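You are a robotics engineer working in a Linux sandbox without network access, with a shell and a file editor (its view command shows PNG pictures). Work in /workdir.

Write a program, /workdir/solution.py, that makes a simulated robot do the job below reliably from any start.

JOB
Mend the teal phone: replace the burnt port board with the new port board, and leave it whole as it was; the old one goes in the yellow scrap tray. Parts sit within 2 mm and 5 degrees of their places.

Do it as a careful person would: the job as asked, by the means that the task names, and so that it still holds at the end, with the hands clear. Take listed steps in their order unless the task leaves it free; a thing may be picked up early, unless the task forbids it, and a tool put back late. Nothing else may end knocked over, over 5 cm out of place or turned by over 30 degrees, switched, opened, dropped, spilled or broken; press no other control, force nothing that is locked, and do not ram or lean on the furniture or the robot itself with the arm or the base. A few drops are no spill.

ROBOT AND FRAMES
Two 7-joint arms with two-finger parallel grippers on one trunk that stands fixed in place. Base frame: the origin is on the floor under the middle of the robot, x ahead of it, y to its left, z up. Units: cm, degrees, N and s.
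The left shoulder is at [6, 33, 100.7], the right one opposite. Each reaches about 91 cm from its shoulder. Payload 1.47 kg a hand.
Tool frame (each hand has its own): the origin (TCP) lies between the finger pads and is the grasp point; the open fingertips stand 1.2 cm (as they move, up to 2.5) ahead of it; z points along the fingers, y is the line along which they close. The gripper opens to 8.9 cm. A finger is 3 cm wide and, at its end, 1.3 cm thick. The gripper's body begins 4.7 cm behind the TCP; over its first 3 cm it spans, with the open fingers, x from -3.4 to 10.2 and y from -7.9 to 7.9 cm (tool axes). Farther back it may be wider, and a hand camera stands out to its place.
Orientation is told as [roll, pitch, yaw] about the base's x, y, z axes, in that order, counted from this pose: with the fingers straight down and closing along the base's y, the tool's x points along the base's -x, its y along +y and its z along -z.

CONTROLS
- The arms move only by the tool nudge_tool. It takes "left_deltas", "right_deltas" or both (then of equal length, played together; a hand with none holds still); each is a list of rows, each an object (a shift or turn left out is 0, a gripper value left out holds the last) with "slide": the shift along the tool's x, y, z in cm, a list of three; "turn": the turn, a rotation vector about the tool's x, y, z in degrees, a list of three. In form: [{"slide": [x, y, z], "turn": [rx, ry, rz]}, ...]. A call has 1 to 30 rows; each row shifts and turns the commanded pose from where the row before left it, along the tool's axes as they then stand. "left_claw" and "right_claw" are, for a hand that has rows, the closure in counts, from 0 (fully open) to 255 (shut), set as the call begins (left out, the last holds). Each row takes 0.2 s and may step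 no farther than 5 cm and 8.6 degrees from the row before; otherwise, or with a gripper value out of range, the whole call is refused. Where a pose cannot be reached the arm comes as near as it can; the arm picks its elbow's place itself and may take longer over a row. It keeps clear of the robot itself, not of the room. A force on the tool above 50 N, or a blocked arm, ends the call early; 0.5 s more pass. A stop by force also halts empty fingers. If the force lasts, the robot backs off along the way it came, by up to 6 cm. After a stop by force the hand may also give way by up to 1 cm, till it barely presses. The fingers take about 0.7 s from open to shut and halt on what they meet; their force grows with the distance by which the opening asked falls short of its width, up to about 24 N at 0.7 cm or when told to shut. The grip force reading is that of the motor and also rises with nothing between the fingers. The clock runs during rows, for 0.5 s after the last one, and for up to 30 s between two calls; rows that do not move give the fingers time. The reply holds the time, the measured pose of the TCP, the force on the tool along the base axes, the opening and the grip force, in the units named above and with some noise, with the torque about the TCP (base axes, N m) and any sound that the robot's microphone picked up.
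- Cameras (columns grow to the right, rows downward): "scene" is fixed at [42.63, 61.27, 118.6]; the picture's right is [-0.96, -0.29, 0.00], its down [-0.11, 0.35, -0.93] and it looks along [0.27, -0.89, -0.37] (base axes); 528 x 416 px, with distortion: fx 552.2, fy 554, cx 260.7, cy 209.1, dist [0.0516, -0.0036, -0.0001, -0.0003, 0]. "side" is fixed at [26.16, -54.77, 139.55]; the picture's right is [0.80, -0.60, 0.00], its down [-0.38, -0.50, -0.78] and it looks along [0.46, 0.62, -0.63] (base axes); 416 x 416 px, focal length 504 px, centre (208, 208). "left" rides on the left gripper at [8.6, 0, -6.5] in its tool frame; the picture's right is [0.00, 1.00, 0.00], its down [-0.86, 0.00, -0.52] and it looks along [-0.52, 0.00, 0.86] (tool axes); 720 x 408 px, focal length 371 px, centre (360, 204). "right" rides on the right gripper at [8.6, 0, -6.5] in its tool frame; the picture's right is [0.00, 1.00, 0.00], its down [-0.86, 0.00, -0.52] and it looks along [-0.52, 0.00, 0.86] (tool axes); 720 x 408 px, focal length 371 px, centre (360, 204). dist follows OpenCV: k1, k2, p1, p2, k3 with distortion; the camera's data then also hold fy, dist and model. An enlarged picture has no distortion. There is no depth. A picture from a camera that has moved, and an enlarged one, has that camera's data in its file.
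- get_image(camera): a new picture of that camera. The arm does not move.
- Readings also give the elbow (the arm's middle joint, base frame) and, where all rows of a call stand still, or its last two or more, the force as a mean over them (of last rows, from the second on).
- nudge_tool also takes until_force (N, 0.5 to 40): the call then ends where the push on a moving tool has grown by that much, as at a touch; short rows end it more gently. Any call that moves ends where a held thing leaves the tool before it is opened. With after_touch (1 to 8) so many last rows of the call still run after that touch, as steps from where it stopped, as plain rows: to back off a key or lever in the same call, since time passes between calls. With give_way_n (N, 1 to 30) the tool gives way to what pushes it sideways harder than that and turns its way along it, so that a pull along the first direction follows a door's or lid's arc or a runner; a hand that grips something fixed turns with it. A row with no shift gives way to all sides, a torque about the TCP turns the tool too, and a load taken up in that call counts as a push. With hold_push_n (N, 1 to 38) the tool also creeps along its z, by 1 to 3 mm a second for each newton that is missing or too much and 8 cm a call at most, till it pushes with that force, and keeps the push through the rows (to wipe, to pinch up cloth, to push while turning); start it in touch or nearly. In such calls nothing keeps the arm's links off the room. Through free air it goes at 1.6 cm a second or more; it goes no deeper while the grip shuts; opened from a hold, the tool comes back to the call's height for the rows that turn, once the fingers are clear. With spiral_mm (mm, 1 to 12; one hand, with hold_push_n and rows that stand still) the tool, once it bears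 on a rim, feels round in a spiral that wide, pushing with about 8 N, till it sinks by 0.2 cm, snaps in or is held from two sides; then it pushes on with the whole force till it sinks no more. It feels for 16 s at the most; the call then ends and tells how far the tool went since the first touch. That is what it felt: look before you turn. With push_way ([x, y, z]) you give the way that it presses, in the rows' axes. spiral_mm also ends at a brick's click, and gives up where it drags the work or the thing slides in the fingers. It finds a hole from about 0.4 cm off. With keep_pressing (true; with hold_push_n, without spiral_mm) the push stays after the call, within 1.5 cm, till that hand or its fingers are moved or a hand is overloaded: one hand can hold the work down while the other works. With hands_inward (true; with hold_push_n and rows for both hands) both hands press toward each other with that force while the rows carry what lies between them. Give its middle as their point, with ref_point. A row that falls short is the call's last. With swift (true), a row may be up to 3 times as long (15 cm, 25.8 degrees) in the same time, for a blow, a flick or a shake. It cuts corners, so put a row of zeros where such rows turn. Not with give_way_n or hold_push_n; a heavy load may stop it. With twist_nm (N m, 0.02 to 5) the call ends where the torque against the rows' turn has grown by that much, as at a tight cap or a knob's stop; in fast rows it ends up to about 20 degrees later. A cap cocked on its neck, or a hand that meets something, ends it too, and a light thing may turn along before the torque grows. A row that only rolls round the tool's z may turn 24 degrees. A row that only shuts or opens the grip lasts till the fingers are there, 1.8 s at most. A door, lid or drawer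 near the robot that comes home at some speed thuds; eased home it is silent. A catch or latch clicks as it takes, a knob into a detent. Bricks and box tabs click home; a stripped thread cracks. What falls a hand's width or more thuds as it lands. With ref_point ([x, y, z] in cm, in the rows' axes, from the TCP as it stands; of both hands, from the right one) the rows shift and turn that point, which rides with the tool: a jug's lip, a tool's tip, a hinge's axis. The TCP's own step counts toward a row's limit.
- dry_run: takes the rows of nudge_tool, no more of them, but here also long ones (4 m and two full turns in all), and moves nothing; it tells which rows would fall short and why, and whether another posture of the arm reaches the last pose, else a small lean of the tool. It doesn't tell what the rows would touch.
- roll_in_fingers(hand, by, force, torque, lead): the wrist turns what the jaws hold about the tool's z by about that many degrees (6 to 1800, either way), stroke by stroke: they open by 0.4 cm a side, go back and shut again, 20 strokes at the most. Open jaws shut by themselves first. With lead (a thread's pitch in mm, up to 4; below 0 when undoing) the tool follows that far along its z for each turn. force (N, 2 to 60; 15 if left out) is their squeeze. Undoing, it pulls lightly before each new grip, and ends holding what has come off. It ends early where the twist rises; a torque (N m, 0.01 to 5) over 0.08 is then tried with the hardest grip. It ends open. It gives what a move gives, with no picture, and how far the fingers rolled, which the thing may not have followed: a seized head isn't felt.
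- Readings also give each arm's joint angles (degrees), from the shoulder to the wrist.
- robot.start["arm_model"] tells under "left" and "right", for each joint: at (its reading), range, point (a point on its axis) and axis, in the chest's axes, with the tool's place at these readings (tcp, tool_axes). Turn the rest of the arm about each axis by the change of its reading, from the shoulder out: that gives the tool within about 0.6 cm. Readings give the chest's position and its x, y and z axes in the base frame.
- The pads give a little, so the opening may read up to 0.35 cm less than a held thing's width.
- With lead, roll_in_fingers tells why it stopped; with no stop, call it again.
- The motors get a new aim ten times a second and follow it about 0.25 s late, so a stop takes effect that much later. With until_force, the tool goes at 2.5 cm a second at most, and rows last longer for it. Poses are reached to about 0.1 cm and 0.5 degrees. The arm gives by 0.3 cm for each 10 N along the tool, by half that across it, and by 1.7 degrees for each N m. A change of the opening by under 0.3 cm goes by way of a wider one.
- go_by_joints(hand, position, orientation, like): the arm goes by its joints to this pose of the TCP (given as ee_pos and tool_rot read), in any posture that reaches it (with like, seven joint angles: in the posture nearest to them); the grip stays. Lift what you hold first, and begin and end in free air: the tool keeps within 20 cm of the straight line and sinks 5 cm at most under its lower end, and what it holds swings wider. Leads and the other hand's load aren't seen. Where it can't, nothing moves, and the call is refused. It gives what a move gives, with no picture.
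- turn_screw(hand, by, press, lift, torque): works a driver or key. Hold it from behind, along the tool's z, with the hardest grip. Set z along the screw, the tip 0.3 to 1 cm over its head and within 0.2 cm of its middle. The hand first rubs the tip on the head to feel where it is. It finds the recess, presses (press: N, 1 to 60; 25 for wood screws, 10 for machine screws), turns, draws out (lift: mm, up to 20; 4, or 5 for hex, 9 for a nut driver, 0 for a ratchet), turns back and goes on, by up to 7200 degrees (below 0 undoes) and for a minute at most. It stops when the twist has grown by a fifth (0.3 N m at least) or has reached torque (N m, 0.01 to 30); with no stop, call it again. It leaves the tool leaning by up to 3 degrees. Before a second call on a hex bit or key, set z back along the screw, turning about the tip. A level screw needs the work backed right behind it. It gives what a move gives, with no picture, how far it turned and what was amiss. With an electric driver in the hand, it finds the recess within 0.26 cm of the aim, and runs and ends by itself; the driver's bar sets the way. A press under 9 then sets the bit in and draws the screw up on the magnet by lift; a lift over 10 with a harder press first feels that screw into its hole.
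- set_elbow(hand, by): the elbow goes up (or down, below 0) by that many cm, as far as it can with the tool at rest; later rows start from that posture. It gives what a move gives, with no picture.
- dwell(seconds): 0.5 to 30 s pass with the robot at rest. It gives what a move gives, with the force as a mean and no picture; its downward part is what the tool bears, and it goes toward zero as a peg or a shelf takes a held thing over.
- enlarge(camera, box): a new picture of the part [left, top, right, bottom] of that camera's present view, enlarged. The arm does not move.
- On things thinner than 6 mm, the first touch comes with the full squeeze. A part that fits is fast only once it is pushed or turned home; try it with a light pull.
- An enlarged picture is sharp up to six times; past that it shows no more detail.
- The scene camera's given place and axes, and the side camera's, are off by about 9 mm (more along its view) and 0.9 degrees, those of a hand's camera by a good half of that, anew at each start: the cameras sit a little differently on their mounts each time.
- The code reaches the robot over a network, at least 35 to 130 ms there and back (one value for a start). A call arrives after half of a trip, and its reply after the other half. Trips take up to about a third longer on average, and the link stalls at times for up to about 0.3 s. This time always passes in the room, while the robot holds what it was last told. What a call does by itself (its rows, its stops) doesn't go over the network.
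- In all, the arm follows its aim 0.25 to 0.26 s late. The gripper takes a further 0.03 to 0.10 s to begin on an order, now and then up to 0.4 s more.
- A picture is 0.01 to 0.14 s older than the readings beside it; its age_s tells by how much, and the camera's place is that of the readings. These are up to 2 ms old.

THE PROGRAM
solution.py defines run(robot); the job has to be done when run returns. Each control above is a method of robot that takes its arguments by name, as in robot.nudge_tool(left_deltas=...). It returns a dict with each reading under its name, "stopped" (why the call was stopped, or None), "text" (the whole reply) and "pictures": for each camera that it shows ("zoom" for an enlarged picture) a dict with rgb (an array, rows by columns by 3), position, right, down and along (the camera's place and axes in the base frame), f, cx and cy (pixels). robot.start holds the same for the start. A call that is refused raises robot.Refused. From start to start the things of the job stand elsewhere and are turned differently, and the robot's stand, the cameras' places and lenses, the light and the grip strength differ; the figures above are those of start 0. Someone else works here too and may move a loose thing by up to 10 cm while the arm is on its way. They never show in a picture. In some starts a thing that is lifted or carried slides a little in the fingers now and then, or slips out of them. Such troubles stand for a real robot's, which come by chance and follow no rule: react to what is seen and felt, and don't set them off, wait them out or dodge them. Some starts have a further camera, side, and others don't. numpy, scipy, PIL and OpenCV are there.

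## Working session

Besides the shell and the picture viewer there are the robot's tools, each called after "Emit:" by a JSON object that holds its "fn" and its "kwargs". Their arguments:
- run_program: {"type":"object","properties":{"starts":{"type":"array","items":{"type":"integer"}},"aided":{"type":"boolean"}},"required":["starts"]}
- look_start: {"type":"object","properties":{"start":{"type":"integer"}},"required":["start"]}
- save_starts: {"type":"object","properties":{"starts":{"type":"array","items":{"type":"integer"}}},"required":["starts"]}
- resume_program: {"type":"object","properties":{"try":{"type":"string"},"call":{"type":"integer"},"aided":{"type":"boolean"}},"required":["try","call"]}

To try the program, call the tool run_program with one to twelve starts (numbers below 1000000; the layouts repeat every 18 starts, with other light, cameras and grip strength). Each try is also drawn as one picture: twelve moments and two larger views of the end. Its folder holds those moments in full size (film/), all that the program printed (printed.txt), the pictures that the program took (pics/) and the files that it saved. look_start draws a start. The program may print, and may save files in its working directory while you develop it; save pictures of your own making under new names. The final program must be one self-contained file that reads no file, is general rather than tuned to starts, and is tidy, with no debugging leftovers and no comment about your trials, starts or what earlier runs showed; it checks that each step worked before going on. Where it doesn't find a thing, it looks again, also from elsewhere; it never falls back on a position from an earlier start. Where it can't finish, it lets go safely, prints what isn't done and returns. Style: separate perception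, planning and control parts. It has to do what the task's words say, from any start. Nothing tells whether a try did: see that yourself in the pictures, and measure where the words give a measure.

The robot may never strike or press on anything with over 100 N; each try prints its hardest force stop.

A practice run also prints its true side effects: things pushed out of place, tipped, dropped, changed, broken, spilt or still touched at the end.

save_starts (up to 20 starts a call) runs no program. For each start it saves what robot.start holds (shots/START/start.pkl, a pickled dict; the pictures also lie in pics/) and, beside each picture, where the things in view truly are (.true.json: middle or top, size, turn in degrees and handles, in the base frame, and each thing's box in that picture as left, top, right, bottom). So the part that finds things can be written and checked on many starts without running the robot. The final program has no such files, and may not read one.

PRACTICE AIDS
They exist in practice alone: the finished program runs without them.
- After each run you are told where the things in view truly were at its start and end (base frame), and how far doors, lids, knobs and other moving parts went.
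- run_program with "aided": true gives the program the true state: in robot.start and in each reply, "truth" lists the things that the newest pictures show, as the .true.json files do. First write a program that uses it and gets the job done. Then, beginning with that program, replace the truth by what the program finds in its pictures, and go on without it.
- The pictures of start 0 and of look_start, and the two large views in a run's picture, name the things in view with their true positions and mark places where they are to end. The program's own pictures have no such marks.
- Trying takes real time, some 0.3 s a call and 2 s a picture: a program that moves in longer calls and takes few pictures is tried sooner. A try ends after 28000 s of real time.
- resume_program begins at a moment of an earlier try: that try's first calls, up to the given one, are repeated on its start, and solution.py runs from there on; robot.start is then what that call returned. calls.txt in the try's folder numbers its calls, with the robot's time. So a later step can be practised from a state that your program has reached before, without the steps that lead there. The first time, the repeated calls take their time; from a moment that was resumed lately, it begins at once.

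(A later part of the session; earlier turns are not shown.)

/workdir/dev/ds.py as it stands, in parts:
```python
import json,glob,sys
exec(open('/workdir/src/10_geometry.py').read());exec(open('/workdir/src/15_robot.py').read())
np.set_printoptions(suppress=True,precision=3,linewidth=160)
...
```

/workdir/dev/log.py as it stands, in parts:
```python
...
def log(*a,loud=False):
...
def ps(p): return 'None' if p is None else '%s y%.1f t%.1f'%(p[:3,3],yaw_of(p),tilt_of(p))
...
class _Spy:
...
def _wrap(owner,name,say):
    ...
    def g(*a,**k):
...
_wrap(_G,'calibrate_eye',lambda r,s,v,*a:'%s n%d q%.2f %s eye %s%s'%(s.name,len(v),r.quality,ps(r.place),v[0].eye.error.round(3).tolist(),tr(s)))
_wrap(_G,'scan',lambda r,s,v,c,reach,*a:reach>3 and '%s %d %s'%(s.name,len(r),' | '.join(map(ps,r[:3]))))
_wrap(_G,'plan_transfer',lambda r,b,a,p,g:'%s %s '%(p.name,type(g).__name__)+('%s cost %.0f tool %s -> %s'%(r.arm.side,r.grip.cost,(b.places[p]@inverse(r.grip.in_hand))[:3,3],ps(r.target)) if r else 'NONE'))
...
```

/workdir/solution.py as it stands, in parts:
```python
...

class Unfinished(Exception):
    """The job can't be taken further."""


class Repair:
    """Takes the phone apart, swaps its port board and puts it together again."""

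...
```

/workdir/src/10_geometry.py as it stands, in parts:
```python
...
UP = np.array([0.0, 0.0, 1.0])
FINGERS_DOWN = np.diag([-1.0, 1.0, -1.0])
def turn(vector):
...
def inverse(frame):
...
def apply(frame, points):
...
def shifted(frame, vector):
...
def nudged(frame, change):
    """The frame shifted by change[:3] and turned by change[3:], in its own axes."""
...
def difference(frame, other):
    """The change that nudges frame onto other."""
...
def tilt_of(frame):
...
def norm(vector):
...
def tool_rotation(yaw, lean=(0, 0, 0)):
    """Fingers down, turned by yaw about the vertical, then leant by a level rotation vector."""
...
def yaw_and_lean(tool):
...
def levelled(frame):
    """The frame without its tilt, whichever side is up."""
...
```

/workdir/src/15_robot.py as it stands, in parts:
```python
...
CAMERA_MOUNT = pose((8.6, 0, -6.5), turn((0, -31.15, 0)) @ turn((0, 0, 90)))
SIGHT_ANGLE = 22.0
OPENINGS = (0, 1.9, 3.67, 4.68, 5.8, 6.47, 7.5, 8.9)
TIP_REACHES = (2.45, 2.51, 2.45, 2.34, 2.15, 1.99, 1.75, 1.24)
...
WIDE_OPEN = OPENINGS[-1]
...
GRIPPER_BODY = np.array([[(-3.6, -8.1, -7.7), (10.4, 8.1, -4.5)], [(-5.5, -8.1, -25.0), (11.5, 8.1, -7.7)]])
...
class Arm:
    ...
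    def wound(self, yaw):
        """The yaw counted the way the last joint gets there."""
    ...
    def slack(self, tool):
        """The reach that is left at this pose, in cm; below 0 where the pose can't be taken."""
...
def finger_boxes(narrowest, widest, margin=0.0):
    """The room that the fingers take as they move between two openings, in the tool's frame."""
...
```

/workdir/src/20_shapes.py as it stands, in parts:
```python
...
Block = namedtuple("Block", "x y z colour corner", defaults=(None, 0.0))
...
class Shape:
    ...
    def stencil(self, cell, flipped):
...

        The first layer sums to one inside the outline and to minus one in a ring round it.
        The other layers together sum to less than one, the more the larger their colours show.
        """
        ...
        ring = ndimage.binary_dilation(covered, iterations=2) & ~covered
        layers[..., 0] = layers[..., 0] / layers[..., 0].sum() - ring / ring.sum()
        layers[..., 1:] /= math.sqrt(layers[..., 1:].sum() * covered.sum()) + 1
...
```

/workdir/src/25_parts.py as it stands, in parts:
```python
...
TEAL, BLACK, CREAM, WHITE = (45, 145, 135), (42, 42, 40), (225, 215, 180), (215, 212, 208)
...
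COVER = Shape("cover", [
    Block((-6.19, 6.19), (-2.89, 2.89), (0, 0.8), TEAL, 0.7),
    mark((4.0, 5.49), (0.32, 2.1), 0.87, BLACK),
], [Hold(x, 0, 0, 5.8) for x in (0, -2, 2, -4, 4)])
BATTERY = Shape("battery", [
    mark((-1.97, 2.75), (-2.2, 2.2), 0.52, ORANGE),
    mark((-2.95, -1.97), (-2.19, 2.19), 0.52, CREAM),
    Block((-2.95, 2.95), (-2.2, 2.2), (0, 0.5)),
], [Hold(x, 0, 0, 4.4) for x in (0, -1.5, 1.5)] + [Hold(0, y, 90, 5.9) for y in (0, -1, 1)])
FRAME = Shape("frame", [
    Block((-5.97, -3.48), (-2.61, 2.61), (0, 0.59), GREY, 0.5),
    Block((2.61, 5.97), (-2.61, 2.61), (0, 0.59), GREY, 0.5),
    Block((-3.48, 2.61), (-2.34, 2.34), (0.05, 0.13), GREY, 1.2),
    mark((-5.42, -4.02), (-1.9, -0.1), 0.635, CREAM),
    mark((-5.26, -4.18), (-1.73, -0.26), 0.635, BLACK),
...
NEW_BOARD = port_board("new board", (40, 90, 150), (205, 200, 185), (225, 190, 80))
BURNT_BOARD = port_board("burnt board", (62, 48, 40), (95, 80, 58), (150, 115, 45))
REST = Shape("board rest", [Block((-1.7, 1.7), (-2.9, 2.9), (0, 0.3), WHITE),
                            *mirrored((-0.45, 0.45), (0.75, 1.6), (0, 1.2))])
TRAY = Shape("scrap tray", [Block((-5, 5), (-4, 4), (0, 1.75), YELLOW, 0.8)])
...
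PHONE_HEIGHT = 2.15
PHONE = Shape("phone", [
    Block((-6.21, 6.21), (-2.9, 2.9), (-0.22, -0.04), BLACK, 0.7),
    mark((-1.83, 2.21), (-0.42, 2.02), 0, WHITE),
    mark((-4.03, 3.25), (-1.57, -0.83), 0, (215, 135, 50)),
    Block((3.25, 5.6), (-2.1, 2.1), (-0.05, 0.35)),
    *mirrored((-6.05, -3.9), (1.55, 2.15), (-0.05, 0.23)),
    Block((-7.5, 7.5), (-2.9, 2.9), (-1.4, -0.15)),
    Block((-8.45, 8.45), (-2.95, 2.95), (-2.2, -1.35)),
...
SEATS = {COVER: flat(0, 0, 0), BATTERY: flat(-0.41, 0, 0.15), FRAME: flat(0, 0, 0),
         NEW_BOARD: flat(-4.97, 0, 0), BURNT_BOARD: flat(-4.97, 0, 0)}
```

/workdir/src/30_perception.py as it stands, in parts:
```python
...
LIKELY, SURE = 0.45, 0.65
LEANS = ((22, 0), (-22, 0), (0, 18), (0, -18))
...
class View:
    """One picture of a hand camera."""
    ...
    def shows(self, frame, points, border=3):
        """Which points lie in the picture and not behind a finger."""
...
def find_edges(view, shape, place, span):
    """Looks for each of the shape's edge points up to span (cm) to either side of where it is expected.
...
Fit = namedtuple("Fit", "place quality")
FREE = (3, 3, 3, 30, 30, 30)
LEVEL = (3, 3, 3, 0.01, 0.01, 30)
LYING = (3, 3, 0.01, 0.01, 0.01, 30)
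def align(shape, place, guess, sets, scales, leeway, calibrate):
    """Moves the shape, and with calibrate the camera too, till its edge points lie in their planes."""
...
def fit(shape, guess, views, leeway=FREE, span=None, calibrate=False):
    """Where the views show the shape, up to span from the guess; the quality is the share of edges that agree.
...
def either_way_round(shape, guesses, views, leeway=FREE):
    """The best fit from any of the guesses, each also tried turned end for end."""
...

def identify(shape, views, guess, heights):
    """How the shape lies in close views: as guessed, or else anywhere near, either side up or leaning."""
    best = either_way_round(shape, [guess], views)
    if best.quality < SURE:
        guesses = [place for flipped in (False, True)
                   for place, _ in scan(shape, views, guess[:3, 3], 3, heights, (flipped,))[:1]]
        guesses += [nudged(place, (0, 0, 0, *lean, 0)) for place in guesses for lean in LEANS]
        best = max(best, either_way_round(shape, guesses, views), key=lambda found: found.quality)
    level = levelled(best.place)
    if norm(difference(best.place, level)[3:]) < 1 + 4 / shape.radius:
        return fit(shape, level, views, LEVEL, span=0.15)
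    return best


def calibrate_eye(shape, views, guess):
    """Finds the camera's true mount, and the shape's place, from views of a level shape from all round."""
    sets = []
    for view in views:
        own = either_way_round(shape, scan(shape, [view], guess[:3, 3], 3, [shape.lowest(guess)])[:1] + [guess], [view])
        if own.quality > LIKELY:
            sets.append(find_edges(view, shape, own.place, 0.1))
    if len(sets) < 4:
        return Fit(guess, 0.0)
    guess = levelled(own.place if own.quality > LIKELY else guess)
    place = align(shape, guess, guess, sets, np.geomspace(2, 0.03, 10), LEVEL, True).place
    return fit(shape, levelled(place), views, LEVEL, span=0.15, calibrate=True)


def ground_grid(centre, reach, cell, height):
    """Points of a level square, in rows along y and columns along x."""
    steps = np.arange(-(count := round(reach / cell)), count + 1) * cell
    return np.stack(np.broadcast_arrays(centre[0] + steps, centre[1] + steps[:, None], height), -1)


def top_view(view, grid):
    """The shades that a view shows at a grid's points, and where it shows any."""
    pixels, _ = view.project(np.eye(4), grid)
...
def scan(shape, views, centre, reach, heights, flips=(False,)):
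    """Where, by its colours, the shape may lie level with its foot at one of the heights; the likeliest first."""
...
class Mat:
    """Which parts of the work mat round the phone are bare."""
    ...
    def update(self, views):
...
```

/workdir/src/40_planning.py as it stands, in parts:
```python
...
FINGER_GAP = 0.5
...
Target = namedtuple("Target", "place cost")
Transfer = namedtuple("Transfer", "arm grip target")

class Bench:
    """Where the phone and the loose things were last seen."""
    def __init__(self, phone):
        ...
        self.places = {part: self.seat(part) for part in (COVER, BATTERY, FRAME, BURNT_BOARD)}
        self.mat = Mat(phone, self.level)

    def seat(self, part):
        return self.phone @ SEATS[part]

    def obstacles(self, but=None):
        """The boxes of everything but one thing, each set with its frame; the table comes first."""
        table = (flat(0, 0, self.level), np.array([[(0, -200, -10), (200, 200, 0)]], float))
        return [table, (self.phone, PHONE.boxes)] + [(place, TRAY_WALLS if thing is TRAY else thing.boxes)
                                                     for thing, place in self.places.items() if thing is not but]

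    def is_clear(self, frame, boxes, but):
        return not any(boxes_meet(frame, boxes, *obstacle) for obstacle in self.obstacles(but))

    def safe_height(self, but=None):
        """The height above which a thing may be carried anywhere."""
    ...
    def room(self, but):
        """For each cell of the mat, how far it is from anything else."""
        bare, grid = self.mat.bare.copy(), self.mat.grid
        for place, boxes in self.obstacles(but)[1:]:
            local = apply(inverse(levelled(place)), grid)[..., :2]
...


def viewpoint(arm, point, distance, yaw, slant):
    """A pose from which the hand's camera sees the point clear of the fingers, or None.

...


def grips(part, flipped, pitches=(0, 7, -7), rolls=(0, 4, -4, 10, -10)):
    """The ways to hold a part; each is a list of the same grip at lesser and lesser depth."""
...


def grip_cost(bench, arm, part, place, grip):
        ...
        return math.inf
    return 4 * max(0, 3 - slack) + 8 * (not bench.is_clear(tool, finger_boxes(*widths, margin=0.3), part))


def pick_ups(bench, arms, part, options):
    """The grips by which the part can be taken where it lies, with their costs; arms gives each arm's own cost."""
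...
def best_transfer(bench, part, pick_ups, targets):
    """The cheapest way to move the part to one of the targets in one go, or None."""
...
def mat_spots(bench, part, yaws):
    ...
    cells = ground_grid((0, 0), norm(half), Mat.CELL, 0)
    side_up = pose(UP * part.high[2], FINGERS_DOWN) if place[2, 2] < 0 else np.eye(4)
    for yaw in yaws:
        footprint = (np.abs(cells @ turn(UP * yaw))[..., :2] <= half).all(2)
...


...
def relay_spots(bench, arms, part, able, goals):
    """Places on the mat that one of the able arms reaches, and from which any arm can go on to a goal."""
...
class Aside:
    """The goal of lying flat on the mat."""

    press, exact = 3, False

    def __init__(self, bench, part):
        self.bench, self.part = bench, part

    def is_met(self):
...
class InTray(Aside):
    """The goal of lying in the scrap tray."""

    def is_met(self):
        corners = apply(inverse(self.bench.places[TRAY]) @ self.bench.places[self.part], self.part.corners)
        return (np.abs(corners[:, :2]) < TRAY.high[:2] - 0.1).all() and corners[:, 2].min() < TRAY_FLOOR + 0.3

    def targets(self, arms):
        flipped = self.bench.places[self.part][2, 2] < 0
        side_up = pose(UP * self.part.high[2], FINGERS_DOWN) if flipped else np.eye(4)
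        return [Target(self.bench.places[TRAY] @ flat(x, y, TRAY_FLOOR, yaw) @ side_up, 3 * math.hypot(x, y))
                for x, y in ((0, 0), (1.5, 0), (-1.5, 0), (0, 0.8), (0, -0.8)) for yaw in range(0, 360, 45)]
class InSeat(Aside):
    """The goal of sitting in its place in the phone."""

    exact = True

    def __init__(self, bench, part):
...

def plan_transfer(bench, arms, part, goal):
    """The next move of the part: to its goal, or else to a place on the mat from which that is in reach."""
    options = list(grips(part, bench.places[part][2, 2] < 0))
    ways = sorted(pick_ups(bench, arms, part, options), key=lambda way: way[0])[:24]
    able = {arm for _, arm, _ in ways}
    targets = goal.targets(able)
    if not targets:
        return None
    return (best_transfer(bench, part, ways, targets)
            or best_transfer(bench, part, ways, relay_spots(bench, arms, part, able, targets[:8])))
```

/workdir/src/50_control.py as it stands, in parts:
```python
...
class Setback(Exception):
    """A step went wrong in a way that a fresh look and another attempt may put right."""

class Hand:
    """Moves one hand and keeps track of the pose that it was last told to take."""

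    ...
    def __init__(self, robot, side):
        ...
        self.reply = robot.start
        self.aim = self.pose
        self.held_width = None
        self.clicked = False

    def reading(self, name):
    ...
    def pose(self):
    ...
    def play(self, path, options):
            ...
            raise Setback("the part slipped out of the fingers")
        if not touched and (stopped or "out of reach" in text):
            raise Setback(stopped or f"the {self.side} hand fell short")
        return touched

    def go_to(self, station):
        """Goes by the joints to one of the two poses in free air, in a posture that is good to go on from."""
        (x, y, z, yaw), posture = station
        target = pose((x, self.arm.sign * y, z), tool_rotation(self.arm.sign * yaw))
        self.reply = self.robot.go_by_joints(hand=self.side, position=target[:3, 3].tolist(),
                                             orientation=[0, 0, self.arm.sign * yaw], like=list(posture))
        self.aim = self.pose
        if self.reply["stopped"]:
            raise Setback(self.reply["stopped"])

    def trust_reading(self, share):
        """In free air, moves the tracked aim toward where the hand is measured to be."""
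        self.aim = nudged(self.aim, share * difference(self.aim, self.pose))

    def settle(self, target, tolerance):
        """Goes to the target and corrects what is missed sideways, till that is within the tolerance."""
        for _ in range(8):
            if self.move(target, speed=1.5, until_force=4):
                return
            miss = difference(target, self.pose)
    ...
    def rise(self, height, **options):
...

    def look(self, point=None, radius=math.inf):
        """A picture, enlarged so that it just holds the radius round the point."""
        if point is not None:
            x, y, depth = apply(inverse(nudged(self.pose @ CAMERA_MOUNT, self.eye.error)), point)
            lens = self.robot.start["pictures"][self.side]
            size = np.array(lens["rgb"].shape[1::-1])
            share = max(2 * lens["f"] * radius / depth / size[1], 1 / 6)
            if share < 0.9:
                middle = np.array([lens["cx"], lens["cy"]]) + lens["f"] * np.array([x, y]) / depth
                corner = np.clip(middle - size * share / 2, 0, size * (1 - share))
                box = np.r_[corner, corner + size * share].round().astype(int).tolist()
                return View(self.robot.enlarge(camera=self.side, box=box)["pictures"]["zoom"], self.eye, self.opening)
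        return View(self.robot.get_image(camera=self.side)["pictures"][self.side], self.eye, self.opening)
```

```bash
cd /workdir; python - <<'E'
p='src/15_robot.py';s=open(p).read()
s=s.replace("SIGHT_ANGLE = 22.0\n","CLEAR_SIGHT = (22, 0)\n")
open(p,'w').write(s)
p='src/20_shapes.py';s=open(p).read()
s=s.replace("sums to one inside the outline and to minus one in a ring round it.","sums to one inside the outline, and counts against its colour in a ring round it.")
s=s.replace("- ring / ring.sum()","- 1.5 * ring / ring.sum()")
open(p,'w').write(s)
p='src/25_parts.py';s=open(p).read()
s=s.replace("Block((-6.21, 6.21), (-2.9, 2.9), (-0.22, -0.04), BLACK, 0.7),","Block((-6.21, 6.21), (-2.9, 2.9), (-0.22, -0.04), BLACK, 0.7),")
s=s.replace("    Block((-7.5, 7.5), (-2.9, 2.9), (-1.4, -0.15)),","    Block((-5.9, 5.9), (-2.6, 2.6), (-0.2, -0.01)),\n    Block((-7.5, 7.5), (-2.9, 2.9), (-1.4, -0.15)),")
open(p,'w').write(s)
p='src/30_perception.py';s=open(p).read()
a=s.index('def identify(');b=s.index('def ground_grid(')
s=s[:a]+'''def identify(shape, views, guess, heights):
    """How the shape lies in close views: as guessed, or else anywhere near; a part also upside down or leaning."""
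    leeway, flips, leans = (FREE, (False, True), LEANS) if shape.holds else (LYING, (False,), ())
    best = either_way_round(shape, [guess], views, leeway)
    if best.quality < SURE:
        guesses = [candidate.place for flipped in flips
                   for candidate in scan(shape, views, guess[:3, 3], 3, heights, (flipped,))[:1]]
        guesses += [nudged(place, (0, 0, 0, *lean, 0)) for place in guesses for lean in leans]
        best = max(best, either_way_round(shape, guesses, views, leeway), key=lambda found: found.quality)
    level = levelled(best.place)
    if shape.holds and norm(difference(best.place, level)[3:]) < 1 + 4 / shape.radius:
        return fit(shape, level, views, LEVEL, span=0.15)
    return best


def calibrate_eye(shape, views, guess):
    """Finds the camera's true mount, and the shape's place, from views of a level shape from all round."""
    sets = []
    for view in views:
        guesses = [candidate.place for candidate in scan(shape, [view], guess[:3, 3], 3, [shape.lowest(guess)])[:1]]
        own = either_way_round(shape, guesses + [guess], [view])
        if own.quality > LIKELY and norm(difference(own.place, guess)[3:]) < 20:
            sets.append(find_edges(view, shape, own.place, 0.1))
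    if len(sets) < 5:
        return Fit(guess, 0.0)
    place = align(shape, guess, guess, sets, np.geomspace(2, 0.03, 10), LEVEL, True).place
    return fit(shape, levelled(place), views, LEVEL, span=0.15, calibrate=True)


def fit_in_fingers(part, expected, view):
    """Where a held part is, given that it can only slide and tip between the pads."""
    across = np.abs(expected[:3, :3].T @ view.tool[:3, 1])
    return fit(part, expected, [view], np.r_[0.6 - 0.4 * across, 1 + 8 * across])


'''+s[b:]
open(p,'w').write(s)

p='src/40_planning.py';s=open(p).read()
s=s.replace('''        self.mat = Mat(phone, self.level)

    def seat(self, part):
        return self.phone @ SEATS[part]
''','''        self.mat = Mat(phone, self.level)
        self.failed_grips = []

    def seat(self, part):
        return self.phone @ SEATS[part]

    def note(self, thing, place):
        self.places[thing] = place
        if thing is NEW_BOARD and tilt_of(place) < 3 and abs(place[2, 3] - self.level - REST.high[2]) < 0.3:
            self.places[REST] = shifted(levelled(place), -UP * REST.high[2])

    def heights(self, thing):
        """The heights at which a thing may lie: on the mat, and a part also on something or on the phone."""
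        return self.level + np.array([0, REST.high[2], PHONE_HEIGHT] if thing.holds else [0])
''')
a=s.index('def viewpoint(');b=s.index('def grips(')
s=s[:a]+'''def viewpoint(arm, point, floor, distance, yaw, slant, sight=CLEAR_SIGHT):
    """A pose above the floor from which the hand's camera sees the point, or None.

    It is the one within reach that is nearest to the yaw and to the slant of the line of sight that are asked for.
    sight is that line's angle from the fingers' direction, toward them and sideways.
    """
    line = turn((0, -sight[0], 0)) @ turn((sight[1], 0, 0)) @ UP
    options = itertools.product(range(30, 301, 15), range(-10, 41, 10))
    for yaw, slant in sorted(options, key=lambda option: abs(option[0] - yaw) + 3 * abs(option[1] - slant)):
        rotation = turn(UP * arm.sign * yaw) @ turn((0, sight[0] - slant, 0)) @ FINGERS_DOWN
        position = point - rotation @ (distance * line + CAMERA_MOUNT[:3, 3])
        tool = pose(np.maximum(position, (-np.inf, -np.inf, floor)), rotation)
        if arm.slack(tool) > 1.5:
            return tool
    return None


def overhead(bench, part, tool, in_hand):
    """The tool's pose raised so that the part and the hand pass over everything."""
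    boxes = np.r_[finger_boxes(0, WIDE_OPEN * 0.8), GRIPPER_BODY]
    hand = apply(tool, [corner for box in boxes for corner in itertools.product(*box.T)])
    lowest = min(part.lowest(tool @ in_hand), hand[:, 2].min())
    return shifted(tool, UP * max(bench.safe_height(part) - lowest, 1.0))


'''+s[b:]
s=s.replace('''    return 4 * max(0, 3 - slack) + 8 * (not bench.is_clear(tool, finger_boxes(*widths, margin=0.3), part))
''','''    tight = not bench.is_clear(tool, finger_boxes(*widths, margin=0.3) - UP * 0.05, part)
    failures = sum((np.abs(difference(tool, failed)) < (0.4, 0.4, 0.4, 5, 5, 10)).all()
                   for failed in bench.failed_grips)
    return 4 * max(0, 3 - slack) + 4 * tight + 5 * failures
''')
s=s.replace('''    side_up = pose(UP * part.high[2], FINGERS_DOWN) if place[2, 2] < 0 else np.eye(4)
    for yaw in yaws:''','''    side_up = part.side_up(place[2, 2] < 0)
    for yaw in yaws:''')
s=s.replace('''        flipped = self.bench.places[self.part][2, 2] < 0
        side_up = pose(UP * self.part.high[2], FINGERS_DOWN) if flipped else np.eye(4)
''','''        side_up = self.part.side_up(self.bench.places[self.part][2, 2] < 0)
''')
s=s.replace('''        """For each cell of the mat, how far it is from anything else."""
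        bare, grid = self.mat.bare.copy(), self.mat.grid
''','''        """For each cell of the mat, how far it is from anything else; the back is left free for the hand."""
        grid = self.mat.grid
        bare = self.mat.bare & (grid[..., 0] < np.percentile(grid[self.mat.bare, 0], 99) - 2)
''')
s=s.replace('Transfer = namedtuple("Transfer", "arm grip target")','Transfer = namedtuple("Transfer", "arm grip target goal", defaults=(None,))')
a=s.index('def plan_transfer(')
s=s[:a]+'''def plan_transfer(bench, arms, part, goal):
    """The next move of the part: to its goal, or else to a place on the mat from which that is in reach."""
    options = list(grips(part, bench.places[part][2, 2] < 0))
    ways = sorted(pick_ups(bench, arms, part, options), key=lambda way: way[0])[:24]
    able = {arm for _, arm, _ in ways}
    targets = goal.targets(able)
    if not targets:
        return None
    if direct := best_transfer(bench, part, ways, targets):
        return direct._replace(goal=goal)
    relay = best_transfer(bench, part, ways, relay_spots(bench, arms, part, able, targets[:8]))
    return relay and relay._replace(goal=Aside(bench, part))


'''
open(p,'w').write(s)

p='src/50_control.py';s=open(p).read()
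s=s.replace('''class Hand:
''','''class Unfinished(Exception):
    """The job can't be taken further."""


class Hand:
''',1)
a=s.index('    def look(self')
s=s[:a]+'''    def look(self, point=None, radius=math.inf):
        """A picture, enlarged so that it just holds the radius round the point."""
        if point is not None:
            x, y, depth = apply(inverse(nudged(self.pose @ CAMERA_MOUNT, self.eye.error)), point)
            lens = self.robot.start["pictures"][self.side]
            size = np.array(lens["rgb"].shape[1::-1])
            share = max(2 * lens["f"] * radius / depth / size[1], 1 / 6)
            if share < 0.9:
                middle = np.array([lens["cx"], lens["cy"]]) + lens["f"] * np.array([x, y]) / depth
                corner = np.clip(middle - size * share / 2, 0, size * (1 - share))
                box = np.r_[corner, corner + size * share].round().astype(int).tolist()
                return self.view(self.robot.enlarge(camera=self.side, box=box)["pictures"]["zoom"])
        return self.view(self.robot.get_image(camera=self.side)["pictures"][self.side])

    def view(self, picture):
        return View(picture, self.pose, self.eye, self.opening)


class Hands:
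    """The two hands; one works while the other is parked."""

    def __init__(self, robot):
        self.both = [Hand(robot, side) for side in ("left", "right")]
        self.working = None

    def use(self, arm):
        hand, other = sorted(self.both, key=lambda hand: hand.arm is not arm)
        if hand is not self.working:
            other.go_to(Hand.PARKED)
            self.working = hand
            hand.go_to(Hand.READY)
        return hand

    def use_for(self, point, slack):
        """Keeps to the working hand if it holds something or has that much reach left at the point."""
        def reach(hand):
            return hand.arm.slack(pose(point, tool_rotation(180)))

        if self.working and (self.working.held_width or reach(self.working) > slack):
            return self.working
        return self.use(max(self.both, key=reach).arm)


'''
a=s.index('    def go_to(self');b=s.index('    def trust_reading')
s=s[:a]+'''    def go_to(self, station):
        """Goes up, and then by the joints to a pose in free air, in a posture that is good to go on from."""
        (x, y, z, yaw), posture = station
        target = pose((x, self.arm.sign * y, z), tool_rotation(self.arm.sign * yaw))
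        if norm(difference(self.pose, target)) < 2:
            return
        if self.aim[2, 3] < z - 9:
            with contextlib.suppress(Setback):
                self.move(shifted(self.aim, (-2, 0, z - 8 - self.aim[2, 3])))
        try:
            self.reply = self.robot.go_by_joints(hand=self.side, position=target[:3, 3].tolist(),
                                                 orientation=[0, 0, self.arm.sign * yaw], like=list(posture))
        except self.robot.Refused:
            self.move(target)
        self.aim = self.pose
        if self.reply["stopped"]:
            raise Setback(self.reply["stopped"])

'''+s[b:]
open(p,'w').write(s)
E
cat > src/60_scout.py <<'E'
class Scout:
    """Takes the pictures that tell where things are, and keeps the bench up to date."""

    # Distance, yaw, slant and line of sight; they differ widely so that every error of the mount shows.
    CALIBRATION_VIEWS = ((17, 30, 30, (15, 0)), (27, 75, 10, (36, 20)), (15, 105, 40, (40, 0)),
                         (23, 135, 0, (12, -25)), (19, 180, 30, (38, 0)), (28, 210, 20, (15, 25)),
                         (17, 255, 0, (20, 0)), (24, 285, 30, (30, -20)))
    AHEAD = np.array([62.0, 0.0, 75.0])

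    def __init__(self, hands):
        self.hands, self.bench = hands, None
        self.known, self.lost = set(), set()

    def view_from(self, point, radius, *station):
        """A list of one picture of the point; an empty one if no such view is within reach."""
        hand, floor = self.hands.working, 3.5 + (self.bench.safe_height() if self.bench else point[2] + 2)
        tool = viewpoint(hand.arm, point, floor, *station)
        if tool is None:
            return []
        via = [shifted(hand.aim, UP * (floor - hand.aim[2, 3]))] if hand.aim[2, 3] < floor - 0.5 else []
        hand.move(*via, tool, rest=2, opening=None if hand.held_width else WIDE_OPEN)
        return [hand.look(point, radius)]

    def overview(self, point, distance):
        self.hands.use_for(point, slack=-10)
        return [view for side in (-1, 1)
                for view in self.view_from(point + (0, side * distance / 6, 0), math.inf, distance, 180, 0)]

    def survey_mat(self):
        views = self.overview(self.bench.phone[:3, 3] + (5, 0, -PHONE_HEIGHT), 36)
        self.bench.mat.update(views)
        return views

    def calibrate(self, thing, guess, heights):
        """Learns the working camera's mount from a thing that lies level; gives the thing's place, or None."""
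        eye = self.hands.working.eye
        views = self.view_from(thing.centre(guess), thing.radius + 3, 18 + thing.radius, 180, 0)
        rough = identify(thing, views, guess, heights) if views else Fit(guess, 0.0)
        if rough.quality < LIKELY or tilt_of(rough.place) > 12:
            return None
        for station in self.CALIBRATION_VIEWS:
            views += self.view_from(thing.centre(rough.place), thing.radius + 2, *station)
        found = calibrate_eye(thing, views, levelled(rough.place))
        eye.calibrated = found.quality > LIKELY
        eye.error *= eye.calibrated
        return found.place if eye.calibrated else None

    def prepare_camera(self, thing, guess):
        """Calibrates the working camera if it isn't yet: on the cover if that is near enough, else on the thing."""
        hand, cover = self.hands.working, self.bench.places[COVER]
        if not hand.eye.calibrated and not hand.held_width and hand.arm.slack(cover @ pose(rotation=FINGERS_DOWN)) > -4:
            self.calibrate(COVER, cover, self.bench.heights(COVER))
        if not hand.eye.calibrated and thing.holds:
            self.calibrate(thing, guess, self.bench.heights(thing))

    def examine(self, thing, guess):
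        """Looks closely at a guessed place; gives the thing's exact place, or None if it isn't there."""
        centre = thing.centre(guess)
        hand = self.hands.use_for(centre, slack=-2 if thing.holds else -10)
        if self.bench is None:
            return self.calibrate(thing, guess, guess[2, 3] + np.array([-2, 0, 2]))
        self.prepare_camera(thing, guess)
        yaw = np.clip(abs(hand.arm.wound(yaw_and_lean(hand.aim)[0])), 60, 270)
        views = [view for aside, slant in ((-30, 30), (0, 0), (30, 30))
                 for view in self.view_from(centre, thing.radius + 1, 15 + 1.1 * thing.radius, yaw + aside, slant)]
        found = identify(thing, views, guess, self.bench.heights(thing)) if views else Fit(guess, 0.0)
        return found.place if found.quality > LIKELY else None

    def lookouts(self, first):
        """Wide pictures, each set with its middle and reach: of one place, and then of the whole bench."""
        yield self.overview(first, 24), first, 12
        for x, y in itertools.product((3, -10), (0, -24, 24)):
            point = np.r_[self.AHEAD[:2] + (x, y), first[2]]
            yield self.overview(point, 33), point, 22

    def search(self, thing, pictures, heights, flips=(False,)):
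        """Goes through sets of wide pictures, and looks closely at what is likeliest in each."""
        for views, centre, reach in pictures:
            candidates = scan(thing, views, centre, reach, heights, flips) if views else []
            for guess, score in candidates[:3]:
                if score > 0.6 * candidates[0].score and (place := self.examine(thing, guess)) is not None:
                    return place
        raise Unfinished(f"the {thing.name} was not found")

    def locate(self, thing):
        """Brings a thing's place up to date, looking where it was last and then farther off."""
        bench = self.bench
        last = bench.places[thing]
        place = None if thing in self.lost else self.examine(thing, last)
        if place is None:
            flips = (False, True) if thing in self.lost and thing.holds else (False,)
            place = self.search(thing, self.lookouts(np.r_[last[:2, 3], bench.level]), bench.heights(thing), flips)
        bench.note(thing, place)
        self.known.add(thing)
        self.lost.discard(thing)

    def find_everything(self):
        """Finds the phone exactly, and the tray and the new board well enough to keep clear of them."""
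        views = [hand.view(hand.robot.start["pictures"][hand.side]) for hand in self.hands.both]
        pictures = itertools.chain([(views, self.AHEAD, 33)], self.lookouts(self.AHEAD))
        self.bench = bench = Bench(levelled(self.search(COVER, pictures, self.AHEAD[2] + np.arange(-11, 12, 2))))
        self.known = set(bench.places)
        views, centre = self.survey_mat(), np.r_[bench.phone[:2, 3], bench.level]
        for thing, height in ((TRAY, bench.level), (NEW_BOARD, bench.level + REST.high[2])):
            likeliest = [place for place, score in scan(thing, views, centre, 34, [height])[:1] if score > 0.2]
            bench.note(thing, likeliest[0] if likeliest else self.search(thing, self.lookouts(centre), [height]))
        return bench


E
cat > src/70_mover.py <<'E'
Load = namedtuple("Load", "part in_hand bias")


class Mover:
    """Carries out planned transfers with the working hand."""

    # Where to try a seat again that the part didn't sink into, along and across the fingers.
    SEAT_TRIALS = ((0, 0), (0, 0), (0.1, 0), (-0.1, 0))

    def __init__(self, hands, scout):
        self.hands, self.scout, self.bench = hands, scout, scout.bench

    @property
    def hand(self):
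        return self.hands.working

    def close_up(self, thing, place):
        return self.hand.look(thing.centre(place), thing.radius + 0.6)

    def confirm(self, thing):
        """Checks from where the hand is that a thing still lies where it was seen."""
        place = self.bench.places[thing]
        found = fit(thing, place, [self.close_up(thing, place)], LYING)
        if found.quality < 0.7 * LIKELY:
            self.scout.known.discard(thing)
            raise Setback(f"the {thing.name} is no longer where it was")
        if norm(found.place[:3, 3] - place[:3, 3]) > 0.15:
            self.bench.note(thing, found.place)

    def take(self, part, grip):
        hand, bench = self.hand, self.bench
        above = overhead(bench, part, bench.places[part] @ inverse(grip.in_hand), grip.in_hand)
        hand.move(shifted(above, UP * 2.5), shifted(above, UP * 0.5), rest=2, opening=grip.width + 2 * FINGER_GAP)
        if not InSeat(bench, part).is_met():
            self.confirm(part)
        tool = bench.places[part] @ inverse(grip.in_hand)
        bench.failed_grips.append(tool)
        hand.settle(tool @ pose(-UP * (part.high[2] + 0.1)), 0.05)
        hand.settle(tool, 0.08)
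        if hand.pose[2, 3] > tool[2, 3] + 0.15:
            raise Setback(f"the fingers met something beside the {part.name}")
        hand.squeeze(grip.width)
        bench.failed_grips.pop()
        off_plan = (inverse(hand.pose) @ bench.places[part] - grip.in_hand)[:3, 3]
        return Load(part, shifted(grip.in_hand, off_plan * (1, 0, 1)), np.eye(4))

    def measure_grip(self, load):
        """Before lifting, while the part's height is known: how it sits, and what a picture alone gets wrong."""
        expected = self.hand.pose @ load.in_hand
        view = self.close_up(load.part, expected)
        lying, alone = fit(load.part, expected, [view], LYING, span=0.3), fit_in_fingers(load.part, expected, view)
        if min(lying.quality, alone.quality) < LIKELY:
            return load
        return Load(load.part, inverse(self.hand.pose) @ lying.place, inverse(alone.place) @ lying.place)

    def measure_slide(self, load):
        """How the part sits in the fingers now."""
        expected = self.hand.pose @ load.in_hand
        found = fit_in_fingers(load.part, expected, self.close_up(load.part, expected))
        if found.quality < 0.7 * LIKELY:
            return load
        return load._replace(in_hand=inverse(self.hand.pose) @ found.place @ load.bias)

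    def carry(self, load, target):
        part, in_hand, _ = load
        self.hand.move(overhead(self.bench, part, self.hand.aim, in_hand), speed=3)
        self.hand.move(overhead(self.bench, part, target @ inverse(in_hand), in_hand), speed=14, rest=1)

    def set_down(self, load, target, press):
        tool = target @ inverse(load.in_hand)
        self.hand.move(shifted(tool, UP * 0.4), speed=2.5, until_force=3)
        self.hand.move(shifted(tool, -UP * 0.35), speed=0.6, until_force=press)

    def seat(self, load, target, press):
        """Lines the part up with its seat by eye and presses it home, again if it doesn't sink in."""
        hand, part = self.hand, load.part
        for offset in self.SEAT_TRIALS:
            hand.move(shifted(target @ inverse(load.in_hand), UP * (part.high[2] + 0.25)), speed=3, rest=2)
            load = self.measure_slide(load)
            if part is NEW_BOARD:
                phone = fit(PHONE, self.bench.phone, [hand.look()], LYING, span=0.3)
                target = phone.place @ SEATS[part] if phone.quality > LIKELY else target
            tool = target @ inverse(load.in_hand) @ pose((*offset, 0))
            hand.settle(shifted(tool, UP * 0.8 * part.high[2]), 0.035)
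            hand.move(shifted(tool, -UP * 0.35), speed=0.6, until_force=press)
            if hand.clicked or hand.pose[2, 3] < tool[2, 3] + 0.1:
                return

    def transfer(self, part, plan):
        hand, bench, goal = self.hand, self.bench, plan.goal
        self.scout.known.discard(part)
        load = self.take(part, plan.grip)
        try:
            if isinstance(goal, InSeat):
                load = self.measure_grip(load)
            self.carry(load, plan.target)
            if isinstance(goal, InTray):
                self.confirm(TRAY)
            (self.seat if isinstance(goal, InSeat) else self.set_down)(load, plan.target, goal.press)
        except Setback:
            bench.places[part] = levelled(hand.pose @ load.in_hand)
            bench.places[part][2, 3] = bench.level
            self.scout.lost.add(part)
            raise
        bench.places[part] = plan.target
        hand.release(hand.held_width)
        hand.move(shifted(overhead(bench, part, hand.aim, load.in_hand), UP * 2), speed=6)

    def back_off(self):
        """Sets down whatever the working hand holds and takes the hand up."""
        hand = self.hand
        if hand.held_width:
            with contextlib.suppress(Setback):
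                hand.move(shifted(hand.aim, UP * (self.bench.level - hand.aim[2, 3])), speed=2, until_force=3)
            hand.release(hand.opening)
        with contextlib.suppress(Setback):
            hand.rise(self.bench.safe_height() + 4 - hand.aim[2, 3], speed=6)
        if hand.stuck:
            hand.go_to(Hand.READY)


E
cat > src/90_job.py <<'E'
# ======================================================================
# The job
# ======================================================================

class Repair:
    """Takes the phone apart, swaps its port board and puts it together again."""

    ATTEMPTS, MOVES = 10, 6

    def __init__(self, hands):
        self.hands, self.scout = hands, Scout(hands)
        self.bench = self.scout.find_everything()
        self.mover = Mover(hands, self.scout)

    def advance(self, goal):
        """Looks, and makes the next move toward the goal; tells whether it was seen to be met instead."""
        scout, part = self.scout, goal.part
        for thing in goal.things:
            if thing not in scout.known:
                scout.locate(thing)
        if goal.is_met():
            return True
        arms = {hand.arm: 15 * (hand is not self.hands.working) for hand in self.hands.both}
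        plan = plan_transfer(self.bench, arms, part, goal)
        if plan is None or type(plan.goal) is Aside:
            scout.survey_mat()
            plan = plan_transfer(self.bench, arms, part, goal)
        if plan is None:
            raise Unfinished(f"no way was found to move the {part.name}")
        if not self.hands.use(plan.arm).eye.calibrated:
            scout.prepare_camera(part, self.bench.places[part])
        self.mover.transfer(part, plan)
        return False

    def attempt(self, goal):
        """Works toward the goal till it is met or something goes wrong."""
        try:
            return any(self.advance(goal) for _ in range(self.MOVES))
        except Setback as setback:
            print(f"Starting over with the {goal.part.name}: {setback}.")
            self.mover.back_off()
            return False

    def reach(self, goal):
        if not any(self.attempt(goal) for _ in range(self.ATTEMPTS)):
            raise Unfinished(f"the {goal.part.name} could not be brought {goal.words}")

    def fit_board_under_frame(self):
        """The board lies loose till the frame is on, so it is checked again after any mishap with the frame."""
        for _ in range(self.ATTEMPTS):
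            self.reach(InSeat(self.bench, NEW_BOARD))
            if self.attempt(InSeat(self.bench, FRAME)):
                return
            self.reach(Aside(self.bench, FRAME))
            self.scout.known.discard(NEW_BOARD)
        raise Unfinished("the frame could not be put on")

    def run(self):
        for part in (COVER, BATTERY, FRAME):
            self.reach(Aside(self.bench, part))
        self.reach(InTray(self.bench, BURNT_BOARD))
        self.fit_board_under_frame()
        for part in (BATTERY, COVER):
            self.reach(InSeat(self.bench, part))
        self.scout.known -= {TRAY, BURNT_BOARD}
        self.reach(InTray(self.bench, BURNT_BOARD))


def run(robot):
    hands = Hands(robot)
    try:
        Repair(hands).run()
        print("The phone is whole again with its new port board, and the burnt one is in the scrap tray.")
    except (Unfinished, Setback) as reason:
        print(f"The repair is not finished: {reason}.")
    with contextlib.suppress(Setback):
        hands.working and hands.working.go_to(Hand.READY)
E
python - <<'E'
p='/workdir/src/50_control.py';s=open(p).read()
s=s.replace("        self.clicked = False\n","        self.clicked = self.stuck = False\n",1)
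s=s.replace('''        if not touched and (stopped or "out of reach" in text):
''','''        if not touched and (stopped or "out of reach" in text):
            self.stuck = True
''')
s=s.replace('''        self.aim = self.pose
        if self.reply["stopped"]:''','''        self.aim, self.stuck = self.pose, False
        if self.reply["stopped"]:''')
open(p,'w').write(s)
p='/workdir/src/40_planning.py';s=open(p).read()
s=s.replace('''    press, exact = 3, False

    def __init__(self, bench, part):
        self.bench, self.part = bench, part
''','''    words, press = "onto the mat", 3

    def __init__(self, bench, part):
        self.bench, self.part, self.things = bench, part, [part]
''')
s=s.replace('''    """The goal of lying in the scrap tray."""
''','''    """The goal of lying in the scrap tray."""

    words = "into the scrap tray"

    def __init__(self, bench, part):
        super().__init__(bench, part)
        self.things = [TRAY, part]
''')
s=s.replace('''    exact = True
''','''    words = "into its place"
''')
open(p,'w').write(s)
p='/workdir/dev/log.py';s=open(p).read()
a=s.index("_wrap(_G,'scan'")
s=s[:a]+'''_wrap(_G,'scan',lambda r,s,v,c,reach,*a:reach>3 and '%s %d %s'%(s.name,len(r),' | '.join('%.2f %s'%(k.score,ps(k.place)) for k in r[:3])))
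_wrap(_G,'plan_transfer',lambda r,b,a,p,g:'%s %s '%(p.name,type(g).__name__)+('%s %s cost %.0f tool %s yaw %.0f lean %s -> %s'%(type(r.goal).__name__,r.arm.side,r.grip.cost,(t:=b.places[p]@inverse(r.grip.in_hand))[:3,3],r.arm.wound(yaw_and_lean(t)[0]),yaw_and_lean(t)[1][:2].round(),ps(r.target)) if r else 'NONE'))
_wrap(_G,'fit',lambda r,s,g,v,leeway=None,**k:leeway is LYING and len(v)==1 and '%s q%.2f %s'%(s.name,r.quality,difference(g,r.place)[[0,1,5]]))
_wrap(_G,'fit_in_fingers',lambda r,s,g,v:'%s q%.2f %s'%(s.name,r.quality,difference(g,r.place)))
_wrap(Mover,'measure_slide',lambda r,s,l:'%s'%difference(l.in_hand,r.in_hand))
_wrap(Mover,'seat',lambda r,s,l,t,p:'%s clicked %s z %.2f'%(l.part.name,s.hand.clicked,(s.hand.pose@l.in_hand)[2,3]-t[2,3]))
_wrap(Hands,'use',lambda r,s,a:None)
_wrap(Hand,'go_to',lambda r,s,a:'%s %s'%(s.side,a[0]))
_wrap(Repair,'advance',lambda r,s,g:r and 'DONE %s %s %s'%(g.part.name,type(g).__name__,difference(s.bench.seat(g.part),s.bench.places[g.part]) if isinstance(g,InSeat) else ''))
_run=run
def run(robot):
    t=_time.time();_run(_Spy(robot));log('END real %.0f cpu %.0f'%(_time.time()-t,_time.process_time()),loud=True)
'''
open(p,'w').write(s)
E
dev/full.sh; python -c "import solution"
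```

```text
(no output)
```

Emit:
{"fn": "run_program", "kwargs": {"starts": [12], "aided": true}}

```text
start 12: the program ran to its end; ended at 622 s after 445 calls; force stops 0; side effects: none; picture: runs/026_start12/film.png
truly, at the start (base frame, cm): new port board middle [50.4, -12.7, 75.6], turned -1.0 degrees; teal back cover middle [58.0, 1.0, 76.8], turned -90.0 degrees; scrap top [64.1, -18.0, 74.6], turned -8.0 degrees; board rest middle [50.4, -12.7, 74.8], turned -91.0 degrees; orange phone middle [54.0, -41.0, 74.6], turned -86.0 degrees; yellow scrap tray middle [64.1, -18.0, 75.1], turned -8.0 degrees; new phone screen middle [69.0, -42.0, 75.6], turned 90.0 degrees; screen rest middle [69.0, -42.0, 74.8], turned -90.0 degrees
truly, at the end (base frame, cm): new port board middle [58.0, 5.9, 76.6], turned -90.0 degrees; teal back cover middle [58.0, 1.0, 76.8], turned -90.0 degrees; burnt port board middle [64.1, -17.9, 74.8], turned -98.0 degrees; scrap top [64.1, -18.0, 74.6], turned -8.0 degrees; board rest middle [50.4, -12.7, 74.8], turned -91.0 degrees; yellow scrap tray middle [64.1, -18.0, 75.1], turned -8.0 degrees; orange phone middle [54.0, -41.0, 74.6], turned -86.0 degrees; new phone screen middle [69.0, -42.0, 75.6], turned 90.0 degrees; screen rest middle [69.0, -42.0, 74.8], turned -90.0 degrees
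358 SETBACK in advance stopped in row 3 (right hand): the held thing left the tool; the commanded pose is now the measured one
Starting over with the new board: stopped in row 3 (right hand): the held thing left the tool; the commanded pose is now the measured one.
387 SETBACK in advance the fingers missed the part
Starting over with the new board: the fingers missed the part.
The phone is whole again with its new port board, and the burnt one is in the scrap tray.
622 END real 982 cpu 46
```

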